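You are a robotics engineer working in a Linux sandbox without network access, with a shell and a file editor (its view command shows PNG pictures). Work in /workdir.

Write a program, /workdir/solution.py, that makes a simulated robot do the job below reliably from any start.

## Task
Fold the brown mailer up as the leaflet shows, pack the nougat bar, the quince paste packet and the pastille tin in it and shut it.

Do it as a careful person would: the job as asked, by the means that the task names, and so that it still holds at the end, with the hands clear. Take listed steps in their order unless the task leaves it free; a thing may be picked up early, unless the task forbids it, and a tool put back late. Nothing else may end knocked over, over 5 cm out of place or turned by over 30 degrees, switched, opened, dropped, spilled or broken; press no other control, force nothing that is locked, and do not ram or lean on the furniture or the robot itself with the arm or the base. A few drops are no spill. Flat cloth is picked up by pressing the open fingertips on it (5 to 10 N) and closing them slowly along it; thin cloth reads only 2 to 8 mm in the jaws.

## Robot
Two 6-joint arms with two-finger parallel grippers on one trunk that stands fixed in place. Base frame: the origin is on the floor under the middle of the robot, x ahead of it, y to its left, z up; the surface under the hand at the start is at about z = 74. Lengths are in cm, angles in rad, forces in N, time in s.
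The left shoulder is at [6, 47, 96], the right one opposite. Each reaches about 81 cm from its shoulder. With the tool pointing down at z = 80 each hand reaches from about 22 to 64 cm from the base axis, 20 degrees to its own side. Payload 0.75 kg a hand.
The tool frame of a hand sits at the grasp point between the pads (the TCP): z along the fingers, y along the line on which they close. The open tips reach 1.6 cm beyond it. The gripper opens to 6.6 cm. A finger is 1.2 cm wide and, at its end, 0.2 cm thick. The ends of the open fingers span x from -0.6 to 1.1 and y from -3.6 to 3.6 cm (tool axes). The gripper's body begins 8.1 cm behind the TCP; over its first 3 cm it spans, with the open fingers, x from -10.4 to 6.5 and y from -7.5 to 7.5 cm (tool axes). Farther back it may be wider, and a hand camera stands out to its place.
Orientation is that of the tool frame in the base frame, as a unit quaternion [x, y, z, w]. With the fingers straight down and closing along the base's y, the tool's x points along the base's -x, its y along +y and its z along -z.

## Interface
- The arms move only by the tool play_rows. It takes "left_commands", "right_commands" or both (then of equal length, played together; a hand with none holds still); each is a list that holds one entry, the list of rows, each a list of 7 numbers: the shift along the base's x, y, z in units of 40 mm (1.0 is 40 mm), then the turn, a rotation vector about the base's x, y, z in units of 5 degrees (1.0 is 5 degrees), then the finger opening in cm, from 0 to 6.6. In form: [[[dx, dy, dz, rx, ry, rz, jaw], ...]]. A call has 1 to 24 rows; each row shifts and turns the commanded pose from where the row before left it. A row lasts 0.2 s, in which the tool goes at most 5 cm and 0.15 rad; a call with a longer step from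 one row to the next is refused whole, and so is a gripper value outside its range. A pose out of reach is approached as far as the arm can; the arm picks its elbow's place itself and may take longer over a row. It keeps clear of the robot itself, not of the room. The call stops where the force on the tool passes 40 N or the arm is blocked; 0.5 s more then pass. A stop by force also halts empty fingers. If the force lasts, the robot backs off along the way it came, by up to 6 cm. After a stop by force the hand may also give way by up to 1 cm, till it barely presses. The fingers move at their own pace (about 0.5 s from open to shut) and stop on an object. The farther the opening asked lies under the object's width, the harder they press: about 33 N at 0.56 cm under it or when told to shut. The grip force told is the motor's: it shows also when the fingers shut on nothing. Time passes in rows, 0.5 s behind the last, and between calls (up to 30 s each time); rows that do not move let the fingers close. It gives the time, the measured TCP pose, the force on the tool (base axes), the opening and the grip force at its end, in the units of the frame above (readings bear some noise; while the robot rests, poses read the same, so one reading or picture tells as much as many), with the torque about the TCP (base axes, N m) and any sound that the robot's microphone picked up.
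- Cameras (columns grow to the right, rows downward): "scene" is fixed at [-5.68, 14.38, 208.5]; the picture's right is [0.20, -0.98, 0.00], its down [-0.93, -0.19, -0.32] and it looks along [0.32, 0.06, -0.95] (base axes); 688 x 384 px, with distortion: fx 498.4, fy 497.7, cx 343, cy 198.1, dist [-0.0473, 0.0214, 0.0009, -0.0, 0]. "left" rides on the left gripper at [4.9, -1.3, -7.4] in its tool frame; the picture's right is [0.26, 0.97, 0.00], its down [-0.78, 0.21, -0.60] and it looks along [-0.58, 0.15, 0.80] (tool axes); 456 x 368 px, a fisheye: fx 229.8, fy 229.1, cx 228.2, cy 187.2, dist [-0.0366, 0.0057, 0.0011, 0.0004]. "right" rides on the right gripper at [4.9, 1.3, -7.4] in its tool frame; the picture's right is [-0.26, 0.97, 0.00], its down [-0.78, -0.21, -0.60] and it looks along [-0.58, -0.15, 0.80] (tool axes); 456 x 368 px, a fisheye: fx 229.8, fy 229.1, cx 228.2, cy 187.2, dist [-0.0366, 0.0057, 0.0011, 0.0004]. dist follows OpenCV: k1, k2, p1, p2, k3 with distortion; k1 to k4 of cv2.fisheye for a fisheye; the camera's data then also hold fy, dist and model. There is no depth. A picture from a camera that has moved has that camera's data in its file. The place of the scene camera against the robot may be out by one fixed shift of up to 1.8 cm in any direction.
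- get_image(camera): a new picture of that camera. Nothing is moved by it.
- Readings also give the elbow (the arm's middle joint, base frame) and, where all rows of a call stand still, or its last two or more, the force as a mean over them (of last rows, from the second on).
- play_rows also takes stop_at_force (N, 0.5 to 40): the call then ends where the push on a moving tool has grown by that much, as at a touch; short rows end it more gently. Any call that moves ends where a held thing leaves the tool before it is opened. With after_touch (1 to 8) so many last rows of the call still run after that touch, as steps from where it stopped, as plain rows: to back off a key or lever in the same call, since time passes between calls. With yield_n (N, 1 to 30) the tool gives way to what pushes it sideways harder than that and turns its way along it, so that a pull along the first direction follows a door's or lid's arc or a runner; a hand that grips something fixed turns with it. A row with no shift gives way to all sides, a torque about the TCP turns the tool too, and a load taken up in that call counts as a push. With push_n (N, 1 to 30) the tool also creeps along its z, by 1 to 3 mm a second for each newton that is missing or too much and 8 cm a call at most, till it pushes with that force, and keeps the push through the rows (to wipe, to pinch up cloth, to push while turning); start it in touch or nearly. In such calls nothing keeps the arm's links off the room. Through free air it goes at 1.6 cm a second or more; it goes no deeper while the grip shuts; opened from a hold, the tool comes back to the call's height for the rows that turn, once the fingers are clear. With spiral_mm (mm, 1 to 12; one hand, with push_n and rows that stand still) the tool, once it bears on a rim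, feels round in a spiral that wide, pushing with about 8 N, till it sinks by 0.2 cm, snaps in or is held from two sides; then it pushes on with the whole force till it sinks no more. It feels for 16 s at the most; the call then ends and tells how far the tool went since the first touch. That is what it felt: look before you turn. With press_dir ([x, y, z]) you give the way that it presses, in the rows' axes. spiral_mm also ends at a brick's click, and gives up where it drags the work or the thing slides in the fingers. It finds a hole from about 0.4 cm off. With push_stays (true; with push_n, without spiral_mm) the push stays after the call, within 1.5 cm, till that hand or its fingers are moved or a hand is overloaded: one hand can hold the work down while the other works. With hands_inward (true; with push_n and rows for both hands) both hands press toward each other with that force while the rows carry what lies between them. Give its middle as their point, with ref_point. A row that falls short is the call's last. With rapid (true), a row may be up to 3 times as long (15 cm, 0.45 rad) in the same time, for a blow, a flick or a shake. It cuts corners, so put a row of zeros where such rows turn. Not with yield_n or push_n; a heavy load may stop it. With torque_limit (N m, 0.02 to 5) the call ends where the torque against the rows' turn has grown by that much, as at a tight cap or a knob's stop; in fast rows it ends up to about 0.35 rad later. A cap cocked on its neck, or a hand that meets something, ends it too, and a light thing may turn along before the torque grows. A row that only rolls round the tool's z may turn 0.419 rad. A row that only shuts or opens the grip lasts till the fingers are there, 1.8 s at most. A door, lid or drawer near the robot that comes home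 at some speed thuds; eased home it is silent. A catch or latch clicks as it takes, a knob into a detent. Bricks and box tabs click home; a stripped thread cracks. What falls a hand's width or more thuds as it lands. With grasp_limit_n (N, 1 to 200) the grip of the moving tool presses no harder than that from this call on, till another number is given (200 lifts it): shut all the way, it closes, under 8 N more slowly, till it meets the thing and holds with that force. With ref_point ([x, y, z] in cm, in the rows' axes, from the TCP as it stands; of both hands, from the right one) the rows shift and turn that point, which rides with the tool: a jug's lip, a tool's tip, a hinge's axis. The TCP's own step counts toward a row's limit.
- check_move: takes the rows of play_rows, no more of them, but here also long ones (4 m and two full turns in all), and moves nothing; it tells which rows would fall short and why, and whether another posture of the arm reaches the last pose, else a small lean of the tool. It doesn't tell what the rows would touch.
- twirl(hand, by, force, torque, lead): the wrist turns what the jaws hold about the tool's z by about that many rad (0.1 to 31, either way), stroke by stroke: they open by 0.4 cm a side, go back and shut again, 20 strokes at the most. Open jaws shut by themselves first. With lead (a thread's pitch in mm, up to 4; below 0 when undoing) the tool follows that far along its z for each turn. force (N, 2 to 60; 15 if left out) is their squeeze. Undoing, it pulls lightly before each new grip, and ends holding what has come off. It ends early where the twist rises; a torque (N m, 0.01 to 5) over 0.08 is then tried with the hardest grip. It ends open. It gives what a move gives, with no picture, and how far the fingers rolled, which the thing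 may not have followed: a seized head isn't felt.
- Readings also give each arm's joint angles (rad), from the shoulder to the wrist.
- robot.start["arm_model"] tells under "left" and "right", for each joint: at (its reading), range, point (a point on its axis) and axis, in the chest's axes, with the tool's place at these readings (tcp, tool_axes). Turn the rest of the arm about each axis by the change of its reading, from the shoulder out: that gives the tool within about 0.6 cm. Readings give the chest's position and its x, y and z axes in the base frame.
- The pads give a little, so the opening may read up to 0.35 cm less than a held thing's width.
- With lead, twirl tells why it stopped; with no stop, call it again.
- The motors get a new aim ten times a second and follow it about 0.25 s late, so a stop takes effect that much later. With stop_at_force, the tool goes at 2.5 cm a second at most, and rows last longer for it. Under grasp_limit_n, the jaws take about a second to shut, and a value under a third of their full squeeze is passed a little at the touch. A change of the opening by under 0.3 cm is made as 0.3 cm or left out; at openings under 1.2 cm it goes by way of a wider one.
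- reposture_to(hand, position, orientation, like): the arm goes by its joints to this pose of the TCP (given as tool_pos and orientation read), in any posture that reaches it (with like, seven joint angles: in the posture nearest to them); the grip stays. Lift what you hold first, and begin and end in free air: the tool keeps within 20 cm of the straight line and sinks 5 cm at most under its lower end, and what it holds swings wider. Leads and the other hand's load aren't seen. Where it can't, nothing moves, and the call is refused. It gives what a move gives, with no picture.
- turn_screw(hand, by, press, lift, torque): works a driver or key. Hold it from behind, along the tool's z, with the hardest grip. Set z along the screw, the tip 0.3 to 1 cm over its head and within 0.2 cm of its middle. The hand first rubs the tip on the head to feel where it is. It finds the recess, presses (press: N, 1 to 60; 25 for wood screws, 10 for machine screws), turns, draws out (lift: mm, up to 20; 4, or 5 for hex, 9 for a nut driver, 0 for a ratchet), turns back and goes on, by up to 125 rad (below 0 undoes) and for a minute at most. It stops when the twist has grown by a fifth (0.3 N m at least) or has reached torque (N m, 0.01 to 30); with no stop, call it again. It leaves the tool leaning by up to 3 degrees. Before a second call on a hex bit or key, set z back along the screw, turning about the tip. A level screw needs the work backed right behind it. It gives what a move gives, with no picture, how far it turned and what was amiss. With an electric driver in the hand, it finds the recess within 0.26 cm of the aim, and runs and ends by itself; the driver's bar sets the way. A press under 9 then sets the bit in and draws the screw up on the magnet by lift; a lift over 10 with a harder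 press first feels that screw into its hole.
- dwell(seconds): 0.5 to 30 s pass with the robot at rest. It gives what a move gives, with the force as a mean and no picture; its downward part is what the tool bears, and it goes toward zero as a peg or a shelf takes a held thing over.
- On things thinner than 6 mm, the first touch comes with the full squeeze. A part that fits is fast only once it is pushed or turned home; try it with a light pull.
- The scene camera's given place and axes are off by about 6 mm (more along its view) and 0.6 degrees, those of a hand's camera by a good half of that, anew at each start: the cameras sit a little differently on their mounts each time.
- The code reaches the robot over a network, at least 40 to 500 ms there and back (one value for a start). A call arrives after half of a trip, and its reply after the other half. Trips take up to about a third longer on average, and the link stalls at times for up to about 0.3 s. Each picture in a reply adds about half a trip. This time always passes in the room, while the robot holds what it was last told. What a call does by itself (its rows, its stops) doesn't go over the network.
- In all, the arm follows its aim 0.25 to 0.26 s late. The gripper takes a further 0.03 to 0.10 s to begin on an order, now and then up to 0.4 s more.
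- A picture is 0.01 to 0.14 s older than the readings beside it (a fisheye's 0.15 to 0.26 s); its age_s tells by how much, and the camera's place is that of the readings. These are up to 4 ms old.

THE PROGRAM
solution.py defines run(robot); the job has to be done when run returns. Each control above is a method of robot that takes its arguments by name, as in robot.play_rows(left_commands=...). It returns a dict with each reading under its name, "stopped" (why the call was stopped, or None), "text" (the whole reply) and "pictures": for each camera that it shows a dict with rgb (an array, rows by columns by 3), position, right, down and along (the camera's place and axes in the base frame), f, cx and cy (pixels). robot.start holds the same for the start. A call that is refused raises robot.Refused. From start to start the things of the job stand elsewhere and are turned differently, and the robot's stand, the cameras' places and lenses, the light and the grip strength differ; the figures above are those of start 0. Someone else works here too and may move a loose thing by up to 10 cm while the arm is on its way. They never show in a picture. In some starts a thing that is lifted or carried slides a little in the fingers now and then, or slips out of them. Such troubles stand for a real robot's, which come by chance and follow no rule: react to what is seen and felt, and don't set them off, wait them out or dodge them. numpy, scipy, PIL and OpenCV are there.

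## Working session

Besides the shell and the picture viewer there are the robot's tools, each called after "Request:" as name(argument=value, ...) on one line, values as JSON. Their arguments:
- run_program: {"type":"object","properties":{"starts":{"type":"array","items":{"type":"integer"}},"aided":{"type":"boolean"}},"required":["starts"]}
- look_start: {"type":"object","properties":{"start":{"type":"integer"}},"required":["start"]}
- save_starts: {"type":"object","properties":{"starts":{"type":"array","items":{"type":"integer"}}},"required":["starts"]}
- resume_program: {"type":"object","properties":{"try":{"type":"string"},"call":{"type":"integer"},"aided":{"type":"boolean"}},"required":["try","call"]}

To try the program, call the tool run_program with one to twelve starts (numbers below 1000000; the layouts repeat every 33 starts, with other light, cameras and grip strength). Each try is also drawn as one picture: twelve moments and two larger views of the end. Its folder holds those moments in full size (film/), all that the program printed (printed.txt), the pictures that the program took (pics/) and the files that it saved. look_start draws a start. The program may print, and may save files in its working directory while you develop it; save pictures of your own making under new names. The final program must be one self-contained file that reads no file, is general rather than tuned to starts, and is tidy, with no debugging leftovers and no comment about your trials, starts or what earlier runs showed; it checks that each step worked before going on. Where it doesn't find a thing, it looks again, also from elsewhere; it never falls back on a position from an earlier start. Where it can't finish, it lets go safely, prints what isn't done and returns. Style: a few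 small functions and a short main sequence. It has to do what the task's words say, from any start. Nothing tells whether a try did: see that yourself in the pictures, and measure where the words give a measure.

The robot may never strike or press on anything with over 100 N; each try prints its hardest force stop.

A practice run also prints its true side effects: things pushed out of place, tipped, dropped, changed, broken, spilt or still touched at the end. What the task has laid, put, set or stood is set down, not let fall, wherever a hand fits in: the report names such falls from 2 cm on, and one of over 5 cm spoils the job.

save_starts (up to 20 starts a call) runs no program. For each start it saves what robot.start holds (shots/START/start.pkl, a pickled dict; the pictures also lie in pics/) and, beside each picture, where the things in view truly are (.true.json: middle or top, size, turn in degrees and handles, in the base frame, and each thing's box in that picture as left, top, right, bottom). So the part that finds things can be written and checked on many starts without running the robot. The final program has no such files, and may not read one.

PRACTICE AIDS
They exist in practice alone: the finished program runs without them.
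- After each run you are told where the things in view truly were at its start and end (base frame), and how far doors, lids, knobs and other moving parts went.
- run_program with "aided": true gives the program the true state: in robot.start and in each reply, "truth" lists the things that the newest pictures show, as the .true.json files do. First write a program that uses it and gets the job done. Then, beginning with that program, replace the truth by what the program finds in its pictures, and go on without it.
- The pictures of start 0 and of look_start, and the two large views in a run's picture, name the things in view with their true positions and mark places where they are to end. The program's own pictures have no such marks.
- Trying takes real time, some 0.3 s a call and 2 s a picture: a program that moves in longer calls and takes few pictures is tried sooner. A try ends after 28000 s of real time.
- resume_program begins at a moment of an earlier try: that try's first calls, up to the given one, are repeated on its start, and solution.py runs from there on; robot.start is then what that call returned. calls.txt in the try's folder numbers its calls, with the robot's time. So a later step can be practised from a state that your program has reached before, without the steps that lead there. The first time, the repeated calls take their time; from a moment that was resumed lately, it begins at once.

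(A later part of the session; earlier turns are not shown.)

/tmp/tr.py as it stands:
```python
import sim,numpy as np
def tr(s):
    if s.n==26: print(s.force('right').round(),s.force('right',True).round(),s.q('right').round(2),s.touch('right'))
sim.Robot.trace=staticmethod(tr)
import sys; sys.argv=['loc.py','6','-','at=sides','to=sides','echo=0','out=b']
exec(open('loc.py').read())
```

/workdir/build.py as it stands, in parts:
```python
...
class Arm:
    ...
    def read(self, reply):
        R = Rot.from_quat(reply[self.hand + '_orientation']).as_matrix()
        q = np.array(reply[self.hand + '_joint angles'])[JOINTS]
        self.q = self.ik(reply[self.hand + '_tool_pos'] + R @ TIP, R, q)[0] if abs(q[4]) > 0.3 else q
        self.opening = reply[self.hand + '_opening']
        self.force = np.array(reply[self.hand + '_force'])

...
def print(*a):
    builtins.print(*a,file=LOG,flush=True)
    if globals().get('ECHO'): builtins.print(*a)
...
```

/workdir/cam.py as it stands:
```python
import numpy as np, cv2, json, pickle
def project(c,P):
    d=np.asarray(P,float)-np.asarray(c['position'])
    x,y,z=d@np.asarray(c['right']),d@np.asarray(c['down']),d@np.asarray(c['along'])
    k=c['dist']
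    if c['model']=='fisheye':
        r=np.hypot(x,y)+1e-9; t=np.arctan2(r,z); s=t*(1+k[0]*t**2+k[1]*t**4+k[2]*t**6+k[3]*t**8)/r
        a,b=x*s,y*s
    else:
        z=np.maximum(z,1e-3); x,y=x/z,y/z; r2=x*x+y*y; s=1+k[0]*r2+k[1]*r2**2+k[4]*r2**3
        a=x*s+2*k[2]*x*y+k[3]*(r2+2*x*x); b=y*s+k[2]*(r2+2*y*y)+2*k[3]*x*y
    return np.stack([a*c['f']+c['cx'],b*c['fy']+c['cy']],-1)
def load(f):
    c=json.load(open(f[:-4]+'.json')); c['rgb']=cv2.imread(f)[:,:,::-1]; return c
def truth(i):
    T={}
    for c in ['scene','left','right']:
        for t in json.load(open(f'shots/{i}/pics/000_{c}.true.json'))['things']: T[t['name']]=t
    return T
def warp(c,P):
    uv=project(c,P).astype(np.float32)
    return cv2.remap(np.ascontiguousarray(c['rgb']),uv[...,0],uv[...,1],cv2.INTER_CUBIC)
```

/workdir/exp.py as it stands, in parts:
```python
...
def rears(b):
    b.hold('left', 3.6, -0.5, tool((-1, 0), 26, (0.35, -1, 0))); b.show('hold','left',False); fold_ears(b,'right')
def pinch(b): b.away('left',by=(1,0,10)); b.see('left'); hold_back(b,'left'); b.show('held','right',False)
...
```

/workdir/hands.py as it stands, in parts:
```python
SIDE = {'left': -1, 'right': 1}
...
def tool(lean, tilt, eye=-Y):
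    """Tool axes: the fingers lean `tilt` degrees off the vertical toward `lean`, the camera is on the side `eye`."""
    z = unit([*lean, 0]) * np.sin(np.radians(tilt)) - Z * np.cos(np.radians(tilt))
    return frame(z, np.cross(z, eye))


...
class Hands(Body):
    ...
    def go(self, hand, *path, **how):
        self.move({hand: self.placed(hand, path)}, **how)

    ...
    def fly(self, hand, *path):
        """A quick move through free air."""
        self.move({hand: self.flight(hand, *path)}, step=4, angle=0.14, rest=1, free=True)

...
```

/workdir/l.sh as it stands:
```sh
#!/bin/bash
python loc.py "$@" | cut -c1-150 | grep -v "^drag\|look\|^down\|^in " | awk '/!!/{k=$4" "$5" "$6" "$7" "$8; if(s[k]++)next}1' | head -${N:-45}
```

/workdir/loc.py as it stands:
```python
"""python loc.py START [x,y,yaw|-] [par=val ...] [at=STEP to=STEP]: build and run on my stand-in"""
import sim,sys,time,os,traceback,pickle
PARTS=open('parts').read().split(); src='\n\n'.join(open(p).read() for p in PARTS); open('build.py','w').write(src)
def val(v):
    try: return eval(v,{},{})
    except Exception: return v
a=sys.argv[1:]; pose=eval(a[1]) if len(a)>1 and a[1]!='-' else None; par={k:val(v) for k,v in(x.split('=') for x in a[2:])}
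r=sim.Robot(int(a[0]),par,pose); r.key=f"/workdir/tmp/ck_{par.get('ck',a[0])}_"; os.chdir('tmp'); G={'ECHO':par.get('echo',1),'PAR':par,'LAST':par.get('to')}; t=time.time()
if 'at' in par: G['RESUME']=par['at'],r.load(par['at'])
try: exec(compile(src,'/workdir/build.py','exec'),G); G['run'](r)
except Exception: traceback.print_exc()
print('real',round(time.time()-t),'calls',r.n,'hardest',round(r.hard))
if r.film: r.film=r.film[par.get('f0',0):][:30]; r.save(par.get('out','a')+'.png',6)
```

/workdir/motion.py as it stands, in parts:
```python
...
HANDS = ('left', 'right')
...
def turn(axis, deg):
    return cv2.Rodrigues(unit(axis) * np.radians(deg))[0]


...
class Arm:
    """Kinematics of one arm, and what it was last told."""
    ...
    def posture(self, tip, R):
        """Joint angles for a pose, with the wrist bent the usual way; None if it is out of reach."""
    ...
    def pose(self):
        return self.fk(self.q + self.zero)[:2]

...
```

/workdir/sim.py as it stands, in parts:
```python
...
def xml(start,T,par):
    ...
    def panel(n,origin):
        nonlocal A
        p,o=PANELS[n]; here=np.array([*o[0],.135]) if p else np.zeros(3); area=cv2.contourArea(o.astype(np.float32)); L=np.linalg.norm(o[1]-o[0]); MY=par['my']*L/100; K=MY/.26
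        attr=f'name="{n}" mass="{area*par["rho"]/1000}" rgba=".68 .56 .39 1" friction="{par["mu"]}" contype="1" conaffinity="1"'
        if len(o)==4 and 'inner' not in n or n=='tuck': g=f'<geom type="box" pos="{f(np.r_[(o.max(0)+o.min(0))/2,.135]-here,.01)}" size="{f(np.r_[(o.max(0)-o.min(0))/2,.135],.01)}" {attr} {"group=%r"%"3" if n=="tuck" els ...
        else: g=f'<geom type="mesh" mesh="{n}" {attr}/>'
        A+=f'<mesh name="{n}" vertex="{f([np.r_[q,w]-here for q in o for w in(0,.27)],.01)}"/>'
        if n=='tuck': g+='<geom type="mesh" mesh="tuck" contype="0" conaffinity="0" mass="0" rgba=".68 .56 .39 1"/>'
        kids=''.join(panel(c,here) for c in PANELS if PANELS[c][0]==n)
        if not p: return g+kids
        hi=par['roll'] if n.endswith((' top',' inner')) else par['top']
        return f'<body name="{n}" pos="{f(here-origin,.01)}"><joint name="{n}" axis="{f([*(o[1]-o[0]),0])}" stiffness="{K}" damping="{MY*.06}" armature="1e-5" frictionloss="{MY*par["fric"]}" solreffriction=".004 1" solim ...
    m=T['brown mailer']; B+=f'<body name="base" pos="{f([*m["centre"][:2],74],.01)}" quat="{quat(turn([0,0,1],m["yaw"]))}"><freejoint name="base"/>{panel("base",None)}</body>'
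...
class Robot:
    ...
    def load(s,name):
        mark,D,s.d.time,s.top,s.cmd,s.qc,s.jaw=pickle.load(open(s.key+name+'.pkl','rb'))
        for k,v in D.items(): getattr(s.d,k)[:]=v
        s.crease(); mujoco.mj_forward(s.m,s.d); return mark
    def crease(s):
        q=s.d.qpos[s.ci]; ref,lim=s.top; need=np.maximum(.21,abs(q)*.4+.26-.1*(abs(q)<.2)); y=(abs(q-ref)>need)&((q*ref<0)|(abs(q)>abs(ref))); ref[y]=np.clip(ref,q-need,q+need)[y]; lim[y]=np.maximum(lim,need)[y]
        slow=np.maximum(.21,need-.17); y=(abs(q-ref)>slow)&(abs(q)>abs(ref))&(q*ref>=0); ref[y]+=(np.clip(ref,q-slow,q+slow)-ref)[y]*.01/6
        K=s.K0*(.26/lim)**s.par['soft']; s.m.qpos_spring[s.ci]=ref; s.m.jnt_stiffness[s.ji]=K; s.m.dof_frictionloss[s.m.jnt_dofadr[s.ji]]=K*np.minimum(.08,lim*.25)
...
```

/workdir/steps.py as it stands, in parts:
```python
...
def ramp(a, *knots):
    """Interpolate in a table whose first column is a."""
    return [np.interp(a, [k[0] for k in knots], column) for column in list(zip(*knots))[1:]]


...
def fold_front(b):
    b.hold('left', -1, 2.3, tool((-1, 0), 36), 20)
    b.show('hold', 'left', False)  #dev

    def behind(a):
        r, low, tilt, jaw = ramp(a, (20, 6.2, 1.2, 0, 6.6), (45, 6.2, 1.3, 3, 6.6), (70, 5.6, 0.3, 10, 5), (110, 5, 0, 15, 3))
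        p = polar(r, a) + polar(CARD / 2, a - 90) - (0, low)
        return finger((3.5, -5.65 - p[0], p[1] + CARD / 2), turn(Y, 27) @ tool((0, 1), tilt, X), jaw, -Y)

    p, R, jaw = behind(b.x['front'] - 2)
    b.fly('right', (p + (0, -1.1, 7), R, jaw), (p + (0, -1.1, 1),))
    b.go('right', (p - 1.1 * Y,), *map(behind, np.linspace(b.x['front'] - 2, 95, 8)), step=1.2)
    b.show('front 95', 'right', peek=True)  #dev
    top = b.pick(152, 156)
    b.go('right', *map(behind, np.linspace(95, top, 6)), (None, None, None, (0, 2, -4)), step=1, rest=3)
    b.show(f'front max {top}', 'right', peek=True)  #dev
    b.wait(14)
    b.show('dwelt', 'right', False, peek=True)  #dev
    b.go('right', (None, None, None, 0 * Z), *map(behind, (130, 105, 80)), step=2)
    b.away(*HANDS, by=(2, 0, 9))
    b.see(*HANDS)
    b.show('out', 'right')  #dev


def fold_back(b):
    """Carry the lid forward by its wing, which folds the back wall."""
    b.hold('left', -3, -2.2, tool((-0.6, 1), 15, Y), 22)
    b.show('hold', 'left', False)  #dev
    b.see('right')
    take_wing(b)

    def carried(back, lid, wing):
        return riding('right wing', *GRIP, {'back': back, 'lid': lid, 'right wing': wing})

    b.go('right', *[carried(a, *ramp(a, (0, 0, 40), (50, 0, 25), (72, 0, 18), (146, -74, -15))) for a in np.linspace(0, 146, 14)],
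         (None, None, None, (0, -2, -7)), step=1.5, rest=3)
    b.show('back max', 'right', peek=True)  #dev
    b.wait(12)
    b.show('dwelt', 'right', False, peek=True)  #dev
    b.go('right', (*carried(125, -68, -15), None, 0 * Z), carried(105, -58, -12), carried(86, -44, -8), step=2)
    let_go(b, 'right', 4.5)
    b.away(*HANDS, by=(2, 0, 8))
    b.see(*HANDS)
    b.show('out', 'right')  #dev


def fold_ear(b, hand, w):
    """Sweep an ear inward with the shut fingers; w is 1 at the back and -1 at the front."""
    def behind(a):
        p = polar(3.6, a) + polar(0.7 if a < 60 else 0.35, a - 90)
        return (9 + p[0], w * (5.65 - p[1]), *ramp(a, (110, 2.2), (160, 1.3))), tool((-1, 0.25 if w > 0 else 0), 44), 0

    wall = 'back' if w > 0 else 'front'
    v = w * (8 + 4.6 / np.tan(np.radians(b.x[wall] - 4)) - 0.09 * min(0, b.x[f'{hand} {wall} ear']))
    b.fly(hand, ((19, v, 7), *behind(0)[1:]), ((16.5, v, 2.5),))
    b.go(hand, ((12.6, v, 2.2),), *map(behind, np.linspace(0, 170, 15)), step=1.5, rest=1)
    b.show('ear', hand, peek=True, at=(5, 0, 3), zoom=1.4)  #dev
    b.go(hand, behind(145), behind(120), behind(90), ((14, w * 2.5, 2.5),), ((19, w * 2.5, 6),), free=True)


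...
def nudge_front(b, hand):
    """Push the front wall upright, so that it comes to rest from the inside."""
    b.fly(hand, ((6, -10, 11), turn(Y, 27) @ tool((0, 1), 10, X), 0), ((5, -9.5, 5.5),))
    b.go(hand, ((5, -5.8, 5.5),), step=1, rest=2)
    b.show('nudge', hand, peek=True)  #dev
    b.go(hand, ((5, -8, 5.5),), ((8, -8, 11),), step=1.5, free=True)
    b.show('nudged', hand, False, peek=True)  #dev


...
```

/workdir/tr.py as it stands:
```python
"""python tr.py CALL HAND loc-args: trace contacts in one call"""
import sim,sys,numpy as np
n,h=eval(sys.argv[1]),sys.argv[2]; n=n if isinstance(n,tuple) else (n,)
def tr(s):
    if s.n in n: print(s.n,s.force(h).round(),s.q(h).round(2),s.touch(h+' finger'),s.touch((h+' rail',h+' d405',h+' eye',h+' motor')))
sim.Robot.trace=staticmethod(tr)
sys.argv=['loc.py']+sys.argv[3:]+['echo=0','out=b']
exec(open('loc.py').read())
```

```bash
cd /workdir; sed -i 's/abs(q)\*.4+.26-.1\*(abs(q)<.2)/abs(q)*.4+np.minimum(.24,.1+abs(q)*.13)/; s/damping="{MY\*.06}"/damping="{MY*.12}"/' sim.py; N=140 ./l.sh 6 - at=sides f0=3| grep -v "touch jaw\|shut jaw"
```

```text
== sides 16 24
  crease left inner (4, 18)
   top jaw 6.15 out -2.11 z 4.72 F [15. -8. 15.]  Li=42
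off l  Li=14
  crease right inner (4, 18)
   top jaw 6.18 out -1.98 z 4.53 F [18. -6. 15.]  Ri=43
off r  Ri=16
  crease right wing (4, 18)
   top jaw 5.88 out -1.44 z 3.51 F [ 31. -16.  17.]  Rw=40
off r  Rw=9
== crease 48 81
  crease front (12, 26, 0.8)
   top jaw 5.75 out -2.05 z 4.26 F [ 15. -17.  27.] box[-0.4  0.  -0.3] F=42
off r  F=10
== front 66 112
hold l F [-1.  3. 23.]  
   !! call 54: force in row 1
FAILED a move was stopped: force in row 1
failed r  F=0
time 120.5
real 22 calls 54 hardest 47
```

```bash
cd /workdir; python - <<'E'
s=open('steps.py').read()
s=s.replace("ramp(a, (20, 6.2, 1.2, 0, 6.6), (45, 6.2, 1.3, 3, 6.6),","ramp(a, (8, 6.1, 0.3, 8, 6.6), (20, 6.1, 1.2, 8, 6.6), (45, 6.2, 1.3, 8, 6.6),")
s=s.replace("behind(b.x['front'] - 2)\n","behind(8)\n").replace("*map(behind, np.linspace(b.x['front'] - 2, 95, 8))","*map(behind, np.linspace(8, 95, 8))")
s=s.replace("(p + (0, -1.1, 7), R, jaw), (p + (0, -1.1, 1),)","(p + (0, -1.1, 7), R, jaw), (p + (0, -1.1, 1.5),)")
open('steps.py','w').write(s)
E
N=140 ./l.sh 6 - at=front f0=0| grep -v "touch jaw\|shut jaw"
```

```text
== front 66 112
hold l F [-1.  3. 23.]  
front 95 r  F=92
   !! call 5: near left finger-1 / right finger-1 2
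   !! call 5: near left rail / right d405 2
front max 152 r e [-0.1 -0.2  0.5] F [ 10. -14.  18.]  F=146 Rfe=-8 Lfe=-8
dwelt r e [-0.  -0.2  0.4] F [  9. -13.  17.]  
out r  F=88 Rfe=-3 Lfe=-3
== back 78 150
hold l F [ 4. -1. 29.]  F=79
under r F [ 14. -23.   7.]  Rw=32
pinch r  B=4 lid=-5 Rw=36
back max r F [  2. -11.  20.]  B=145 lid=-73 Rbe=-6 Lbe=-6 Rw=-14
dwelt r F [ 2. -8. 17.]  
out r  B=81 lid=-39 Rbe=-3 Lbe=-3 Rw=-7
== rears 99 201
hold l F [ 5. -3. 26.]  
   !! call 35: left d405 touches lid
ear r  B=75 lid=-46 Rbe=172
   !! call 38: force in row 10
FAILED a move was stopped: force in row 10
failed r  F=101 Rfe=23 Rbe=95
time 222.3
real 22 calls 38 hardest 52
```

```bash
cd /workdir; python tr.py 7,8 right 6 - at=rears to=rears | cut -c1-220 | tail -12;  python tr.py 2,4,7 left 6 - at=rears to=rears | cut -c1-220 | awk 'NR%4==0' | tail -12
```

```text
7 [-5. -8. 11.] [ 0.71  0.45  2.35  1.97  0.56 -1.09]  
7 [-5. -8. 11.] [ 0.74  0.47  2.31  1.98  0.55 -1.07]  
7 [-9. -5. 10.] [ 0.74  0.48  2.28  1.96  0.54 -1.04]  
7 [-9. -4. 10.] [ 0.73  0.49  2.25  1.91  0.54 -1.  ]  
7 [-9. -4. 10.] [ 0.7   0.5   2.22  1.86  0.54 -0.96] right front ear:[-0.2  0.5 -0.4]@[13.6  -5.54  5.31] 
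7 [-10.  -4.  10.] [ 0.68  0.51  2.2   1.81  0.54 -0.93] right front ear:[0.3 0.8 0.2]@[13.59 -4.67  5.24] 
7 [-10.  -4.   9.] [ 0.67  0.52  2.17  1.77  0.55 -0.9 ] right front ear:[0.2 1.  0.5]@[13.55 -3.94  5.09] 
7 [-15.  -8.  12.] [ 0.66  0.53  2.15  1.73  0.55 -0.87] right front ear:[-4.8  5.1 -3.1]@[13.45 -3.34  4.95] 
7 [-22. -19.  20.] [ 0.65  0.54  2.13  1.69  0.56 -0.84] right front ear:[-16.8  10.8 -12. ]@[13.42 -3.07  4.83] 
7 [-27. -33.  29.] [ 0.64  0.55  2.11  1.64  0.56 -0.79] right front ear:[-31.7  14.4 -21.1]@[12.42 -3.98  1.99] 
   !! call 7: force in row 10
real 5 calls 7 hardest 52
2 [-4.  7. 13.] [ 0.78  0.74  1.57  0.6   0.6  -0.07] base:[  5.6   0.2 -14. ]@[-3.91 -1.06  0.27] 
4 [-3.  5. 26.] [ 0.78  0.74  1.57  0.61  0.6  -0.07] base:[  0.3  -0.2 -19.3]@[-3.87 -1.09  0.27] 
4 [-3.  5. 26.] [ 0.78  0.74  1.57  0.61  0.6  -0.07] base:[  0.3  -0.1 -19.4]@[-3.87 -1.09  0.27] lid:[ 0.   0.1 -0.1]@[-6.83 10.41  9.66]
4 [-3.  5. 26.] [ 0.78  0.74  1.57  0.61  0.6  -0.07] base:[  0.3  -0.2 -19.7]@[-3.87 -1.09  0.27] lid:[-0.   0.5 -0.3]@[-6.83 10.4   9.66]
4 [-3.  5. 26.] [ 0.78  0.74  1.57  0.61  0.6  -0.07] base:[  0.4  -0.  -20. ]@[-3.87 -1.09  0.26] 
4 [-3.  5. 26.] [ 0.78  0.74  1.57  0.61  0.6  -0.07] base:[  0.4  -0.2 -20.2]@[-3.86 -1.09  0.26] lid:[ 0.   0.1 -0.5]@[-6.83 10.4   9.66]
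4 [-3.  5. 26.] [ 0.78  0.74  1.57  0.61  0.6  -0.07] base:[  0.5  -0.3 -20.4]@[-3.86 -1.09  0.26] 
7 [-3.  5. 25.] [ 0.78  0.74  1.57  0.61  0.6  -0.07] base:[  0.2  -0.1 -21.1]@[-3.85 -1.1   0.26] 
7 [-3.  5. 25.] [ 0.78  0.74  1.57  0.61  0.6  -0.07] base:[  0.2  -0.2 -21.2]@[-3.85 -1.1   0.26] 
   !! call 7: force in row 10
```

```bash
cd /workdir; python - <<'E'
s=open('steps.py').read()
s=s.replace("""        return (9 + p[0], w * (5.65 - p[1]), *ramp(a, (110, 2.2), (160, 1.3))), tool((-1, 0.25 if w > 0 else 0), 44), 0
""","""        z, askew = ramp(a, (15, 1.6, -0.7 * w), (45, 1.8, -0.3 * w), (80, 2.2, 0.12 + 0.12 * w), (160, 1.3, 0.12 + 0.12 * w))
        return (9 + p[0], w * (5.65 - p[1]), z), tool((-1, askew), 44), 0
""")
s=s.replace("b.fly(hand, ((19, v, 7), *behind(0)[1:]), ((16.5, v, 2.5),))\n    b.go(hand, ((12.6, v, 2.2),),","b.fly(hand, ((19, v, 7), *behind(0)[1:]), ((16.5, v, 2),))\n    b.go(hand, ((12.6, v, 1.6),),")
s=s.replace("v = w * (8 + 4.6 / np","v = w * (7.5 + 3.5 / np")
open('steps.py','w').write(s)
E
sed -i "s/b.hold('left', 3.6, -0.5, tool((-1, 0), 26, (0.35, -1, 0)))/b.hold('left', 3.6, -1, tool((-1, 0), 22, X))/" exp.py; N=140 ./l.sh 6 - at=rears f0=0| grep -v "touch jaw\|shut jaw"
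```

```text
== rears 99 201
hold l F [ 4. -2. 27.]  
   !! call 4: right rail touches right wing
   !! call 4: left rail touches lid
   !! call 4: force in row 15
FAILED a move was stopped: force in row 15
failed r  B=112 lid=-69 Ro=-6 Rt=4 Rbe=20 Rw=-3
time 214.3
real 4 calls 4 hardest 53
```

```bash
cd /workdir; python - <<'E'
s=open('steps.py').read()
s=s.replace("ramp(a, (15, 1.6, -0.7 * w), (45, 1.8, -0.3 * w), (80, 2.2, 0.12 + 0.12 * w), (160, 1.3, 0.12 + 0.12 * w))","ramp(a, (15, 1.6, 0.7), (45, 1.8, 0.3), (80, 2.2, 0), (160, 1.3, 0))")
s=s.replace("tool((-1, askew), 44)","tool((-1, askew if w < 0 else 0.2), 44)").replace("v = w * (7.5 + 3.5 / np","v = w * (8 + 4 / np")
open('steps.py','w').write(s)
E
N=140 ./l.sh 6 - at=rears f0=0| grep -v "touch jaw\|shut jaw"
```

```text
== rears 99 201
hold l F [ 4. -2. 27.]  
   !! call 4: right d405 touches right wing
   !! call 4: left rail touches lid
ear r e [ 0.4 -0.  -0.3]  lid=-22 Rbe=173 Rw=-48
FAILED the right hand cannot reach [ 28. -17.  81.]
failed r  lid=-38 Rbe=96 Rw=-23
time 218.3
real 5 calls 5 hardest 29
```

```bash
cd /workdir; python - <<'E'
s=open('steps.py').read()
s=s.replace("""        z, askew = ramp(a, (15, 1.6, 0.7), (45, 1.8, 0.3), (80, 2.2, 0), (160, 1.3, 0))
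        return (9 + p[0], w * (5.65 - p[1]), z), tool((-1, askew if w < 0 else 0.2), 44), 0
""","""        z, = ramp(a, (30, 1.6), (80, 2.2), (160, 1.3))
        return (9 + p[0], w * (5.65 - p[1]), z), tool((-1, 0.2), 44), 0
""")
s=s.replace("(146, -74, -15))) for a in np.linspace(0, 146, 14)]","(138, -86, -15))) for a in np.linspace(0, 138, 14)]")
s=s.replace("(*carried(125, -68, -15), None, 0 * Z), carried(105, -58, -12), carried(86, -44, -8)","(*carried(120, -78, -15), None, 0 * Z), carried(100, -66, -12), carried(80, -50, -8)")
s=s.replace("(5, -5.8, 5.5)","(5, -6, 5.5)")
open('steps.py','w').write(s)
E
sed -i "s/b.hold('left', 3.6, -1, /b.hold('left', 3.6, -2.2, /" exp.py; N=140 ./l.sh 6 - at=back f0=0| grep -v "touch jaw\|shut jaw"
```

```text
== back 78 150
hold l F [ 4. -1. 29.]  F=79
under r F [ 14. -23.   7.]  Rw=32
pinch r  B=4 lid=-5 Rw=36
   !! call 10: right eye touches right inner
back max r F [  2. -10.  16.]  B=142 lid=-92 Rbe=-3 Lbe=-3 Rw=-19
dwelt r e [ 0.2 -0.4 -0.5] F [ 3. -8. 15.] box[0.1 0.2 1.7] 
out r  B=77 lid=-50 Rw=-11
== rears 99 201
hold l F [ 4. -2. 27.]  
ear r  B=72 Rbe=171
ear r  F=72 Rfe=163 Rbe=95
out r  F=78 Rfe=90
== rwall 109 228
   !! call 32: near left d405 / right d405 2
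nudge r  F=92
nudged r  F=88
swung r  Ro=53 Rt=18 Ri=42
under r  Ro=25 Rt=7 Ri=24
pushed r e [ 0.6  0.  -0.1] F [ 21. -10.  13.]  Ro=91 Rfe=104
back r  Ro=57 Rfe=90
== pinch 117 254
astride l F [  7. -13.   8.] box[-0.6  0.4  4.2]t2 B=76 lid=-53
upright l e [ 0.3  0.1 -0.5] F [-3. 15. -6.] box[0.5 0.4 2.5] B=89 Lw=7
held r box[0.5 0.4 2.5] 
== rroll 125 272
roll r box[0.8 0.3 3.5] Ro=87 Ri=21 Lbe=1
roll r F [14. -9.  8.] box[0.9 0.3 3.6] Ro=91 Rt=43 Ri=44
roll r e [0.2 0.6 1.1] F [22. -6. 15.] box[0.9 0.2 3.6] Rt=98 Ri=61
TEXT [' a click']
pinch 0.99 r e [0.3 0.6 1.4] F [24. -8. 19.] box[0.9 0.2 3.6] Rt=86 Ri=95 Rbe=90
== switch 129 282
rolled r  lid=-50 Ri=92 Lw=4
front held r F [ 5. -1. 22.]  
switched l F [-3. 14. -3.]  B=83
== lears 146 308
   !! call 69: left d405 touches left wing
ear l  lid=-63 Lbe=171 Lw=-4
ear l e [0.4 0.7 0.2] F [ 3. 14. -6.] box[ 0.9  0.1 -3. ] lid=-55 Lfe=162 Lbe=95
out l  Lfe=89
== lwall 154 328
swung l  Lo=52 Lt=18 Li=41
under l  Lo=24 Lt=7 Li=23
pushed l e [0.4 0.2 0.1] box[0.1 0.4 0.7] Lo=91
back l box[0.1 0.4 0.5] Lo=54
== lroll 159 342
roll l box[0.2 0.4 0.4] Lo=80 Li=20
roll l box[0.2 0.5 0.7] Lo=91 Lt=43 Li=44
   !! call 83: near left rail / right d405 2
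roll l e [-0.3  0.3  0.5] box[0.2 0.5 0.4] Lt=91 Li=75 Lbe=89
TEXT [' a click']
pinch 0.86 l e [-0.5  0.5  0.9] box[0.2 0.6 0.8] Lt=85 Li=95
== free 163 352
   !! call 89: near left finger-1 / right d405 2
free r  Li=92
== last 176 370
time 370.1
real 54 calls 97 hardest 36
```

```bash
cd /workdir; python tr.py 8,9,10 left 6 - at=pinch to=pinch | cut -c1-200 | grep "@" | head -12; cat > /tmp/r.py <<'E'
import pickle,numpy as np
for p in ('motion.py','vision.py','hands.py'): exec(open(p).read())
st=pickle.load(open('shots/6/start.pkl','rb'))
np.set_printoptions(precision=2,suppress=True)
def post(hand,p,R,pose=(38.7,1,74,-93)):
    B=turn(Z,pose[3])*[SIDE[hand],1,1]; a=Arm(st,hand); return a.posture(pose[:3]+B@np.array(p,float),B@R*[1,SIDE[hand],1])
if __name__=='__main__':
  for h in HANDS:
    for eye in (-Y,Y):
        print(h,eye,[post(h,p,tool((-1,.45),44,eye)) for p in ((19,9,7),(12.6,6.4,1.6),(9,2,2),(5.4,4.7,1.3))])
E
cp /tmp/r.py rp.py; python rp.py
```

```text
8 [-3.  3.  8.] [ 0.43  0.94  1.37  1.21  1.08 -1.82] back:[-2.3  0.1 -3.3]@[-8.25  6.6   2.97] left wing:[4.4 0.3 0.6]@[-13.06  10.85   7.69] left back ear:[-1.7 -1.7  1. ]@[-9.    6.36  2.12] 
8 [18. -6. -6.] [ 0.43  0.94  1.39  1.23  1.06 -1.85] back:[-2.9  2.1 -5.9]@[-8.25  6.58  2.97] left wing:[3.2 0.1 0.5]@[-13.05  10.68   7.92] left back ear:[-0.6 -4.   0.8]@[-9.    6.34  2.13] 
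8 [17. -6. -6.] [ 0.44  0.92  1.43  1.25  1.02 -1.91] back:[-5.2  2.8 -4.8]@[-8.25  6.44  3.01] left wing:[6.  0.  0.5]@[-13.04  10.3    8.18] left back ear:[-1.2 -4.4  1. ]@[-9.    6.25  2.15] 
8 [17. -6. -6.] [ 0.44  0.89  1.47  1.27  0.99 -1.98] back:[-5.9  2.9 -5.2]@[-8.25  6.3   3.04] left wing:[6.5 0.  0.4]@[-13.04   9.88   8.43] left back ear:[-1.1 -4.9  0.7]@[-9.    6.15  2.18] 
8 [17. -6. -6.] [ 0.45  0.87  1.51  1.3   0.95 -2.05] back:[-6.   2.5 -5.4]@[-8.86  6.08  2.15] left wing:[6.6 0.4 0.6]@[-13.04   9.61   8.59] left back ear:[-1.  -4.9  0.5]@[-9.    6.08  2.19] 
8 [17. -6. -6.] [ 0.46  0.85  1.55  1.34  0.91 -2.14] back:[-6.   1.6 -5.5]@[-8.87  6.04  2.16] left wing:[6.8 0.5 0.7]@[-13.04   9.41   8.7 ] left back ear:[-1.1 -4.4  0.5]@[-9.    6.04  2.2 ] 
8 [15. -5. -7.] [ 0.46  0.83  1.6   1.39  0.87 -2.22] back:[-6.2  2.7 -4.5]@[-8.87  5.92  2.17] left wing:[8.  0.2 0.4]@[-13.04   8.92   8.92] left back ear:[-1.7 -4.5  1.1]@[-9.    5.93  2.21] 
8 [16. -5. -6.] [ 0.47  0.82  1.62  1.41  0.85 -2.27] back:[-4.7  1.6 -6.1]@[-8.88  5.86  2.18] left wing:[5.9 1.1 1.2]@[-13.04   8.64   9.04] left back ear:[-1.4 -4.9  0.6]@[-9.    5.86  2.22] 
8 [16. -5. -6.] [ 0.47  0.82  1.63  1.42  0.85 -2.29] back:[-3.1  1.7 -6.2]@[-8.88  5.84  2.18] left wing:[4.7 1.  1.2]@[-13.04   8.57   9.08] left back ear:[-1.3 -5.   0.4]@[-9.    5.84  2.22] 
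left [-0. -1. -0.] [array([ 0.34,  0.52,  1.89,  1.32,  0.57, -0.71]), array([ 0.52,  0.66,  1.88,  1.67,  0.46, -0.95]), array([ 0.65,  0.61,  1.97,  1.9 ,  0.39, -1.08]), array([ 0.69,  0.71,  1.78,  1.71,  0.35, -0.84])]
left [0. 1. 0.] [array([0.35, 0.51, 1.93, 1.35, 0.56, 2.4 ]), array([0.53, 0.65, 1.91, 1.72, 0.45, 2.14]), array([0.67, 0.61, 1.99, 1.97, 0.39, 2.  ]), array([0.7 , 0.71, 1.8 , 1.77, 0.35, 2.24])]
right [-0. -1. -0.] [array([ 0.42,  0.47,  2.01,  1.52,  0.45, -0.78]), array([ 0.6 ,  0.64,  1.94,  1.95,  0.37, -1.09]), array([ 0.74,  0.61,  1.98,  2.22,  0.31, -1.24]), array([ 0.76,  0.71,  1.78,  1.94,  0.25, -0.94])]
right [0. 1. 0.] [array([0.43, 0.46, 2.03, 1.57, 0.44, 2.32]), array([0.61, 0.63, 1.96, 2.01, 0.36, 2.  ]), array([0.76, 0.61, 2.  , 2.29, 0.31, 1.84]), array([0.77, 0.71, 1.8 , 2.03, 0.25, 2.13])]
```

View /workdir/tmp/a.png

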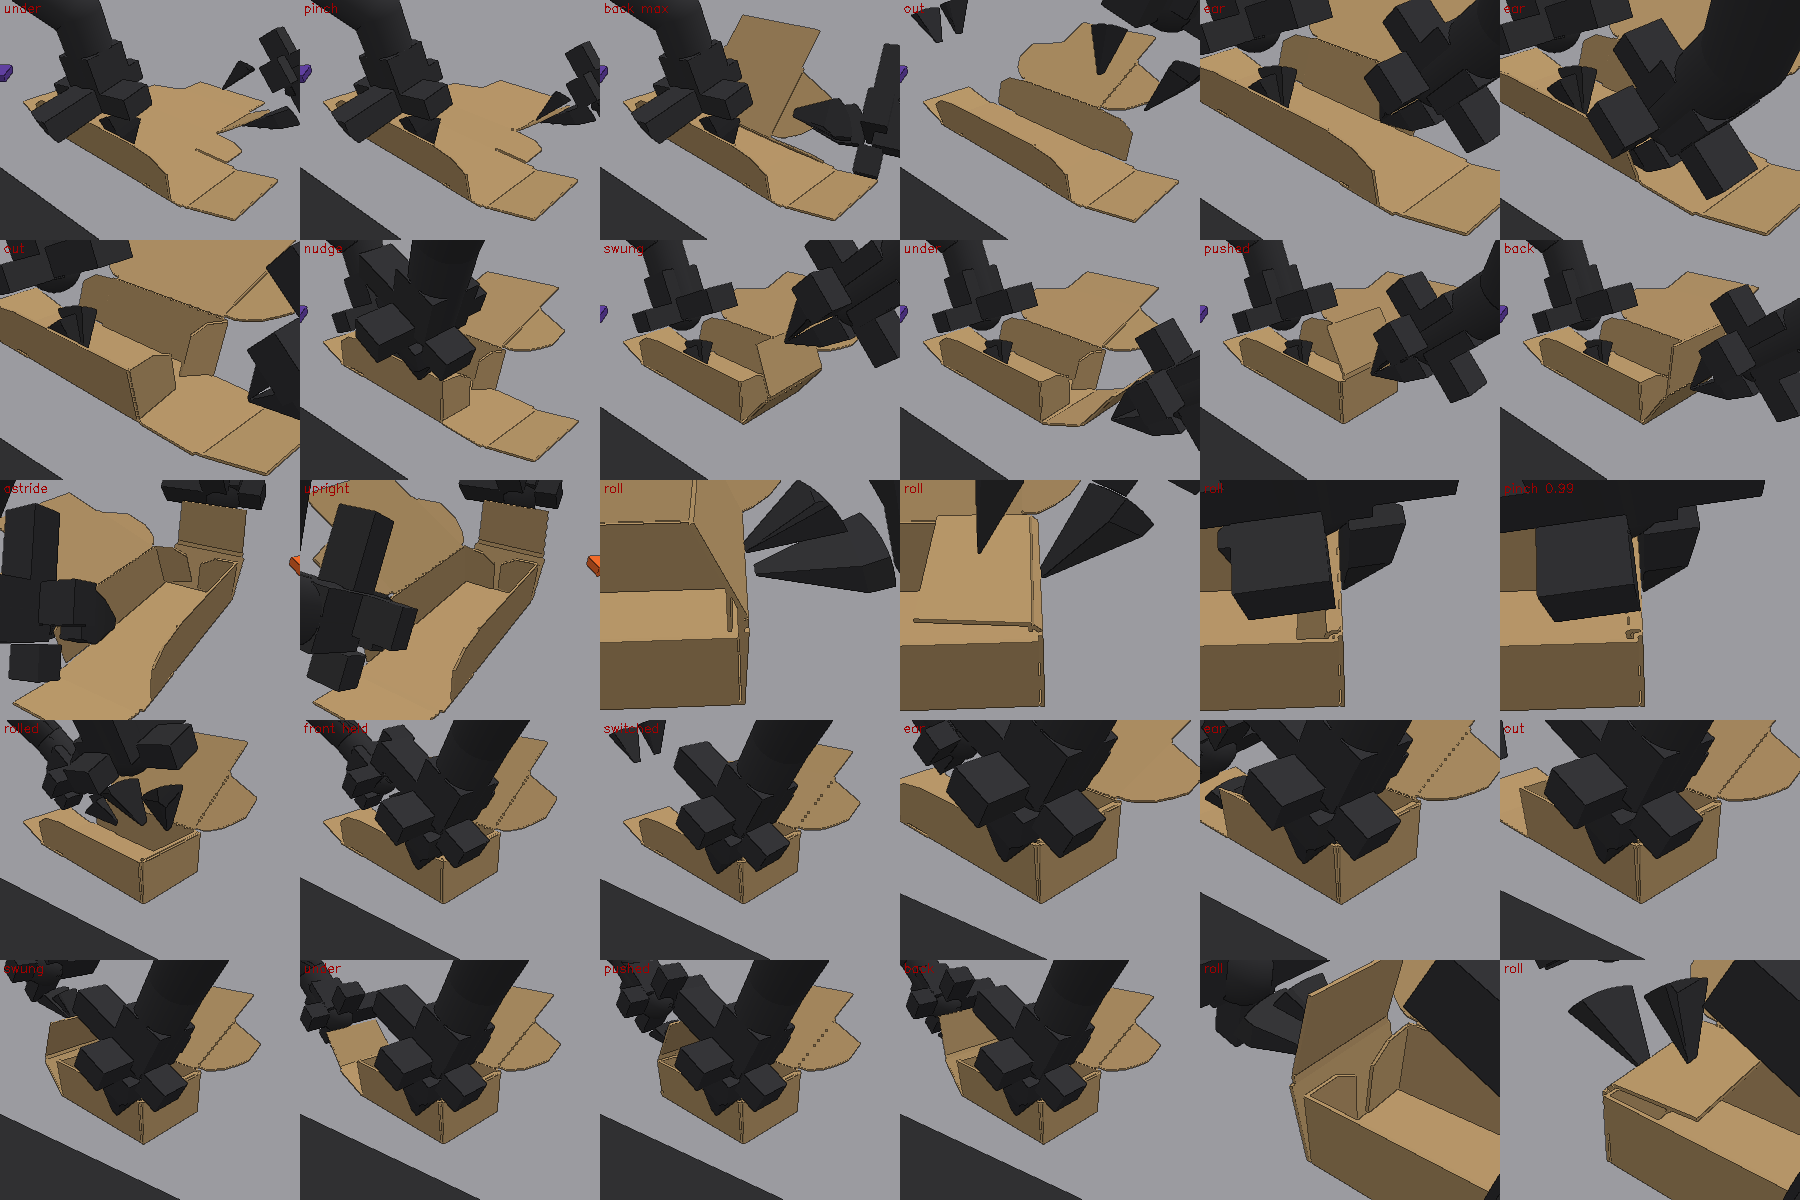

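```bash
cd /workdir && ls && cat parts && wc -l motion.py vision.py hands.py steps.py dev.py exp.py
```

```text
build.py
cam.py
comp.py
dev.py
exp.py
exp2.py
exp_.py
exp_main.py
fake.py
fing.py
fing2.py
fing3.py
fitfric.py
fitk.py
hands.py
jt.py
kin.py
l.sh
lg.sh
lib0.py
loc.py
log.txt
mk.py
mont.py
motion.py
old
parts
pics
pnp.py
prim.py
rp.py
rq.py
runs
shots
sim.py
solution.py
start0
steps.py
tmp
top.py
tr.py
vision.py
vt.py
motion.py vision.py hands.py steps.py dev.py exp.py
  199 motion.py
  228 vision.py
  101 hands.py
  270 steps.py
   71 dev.py
   24 exp.py
  893 total
```

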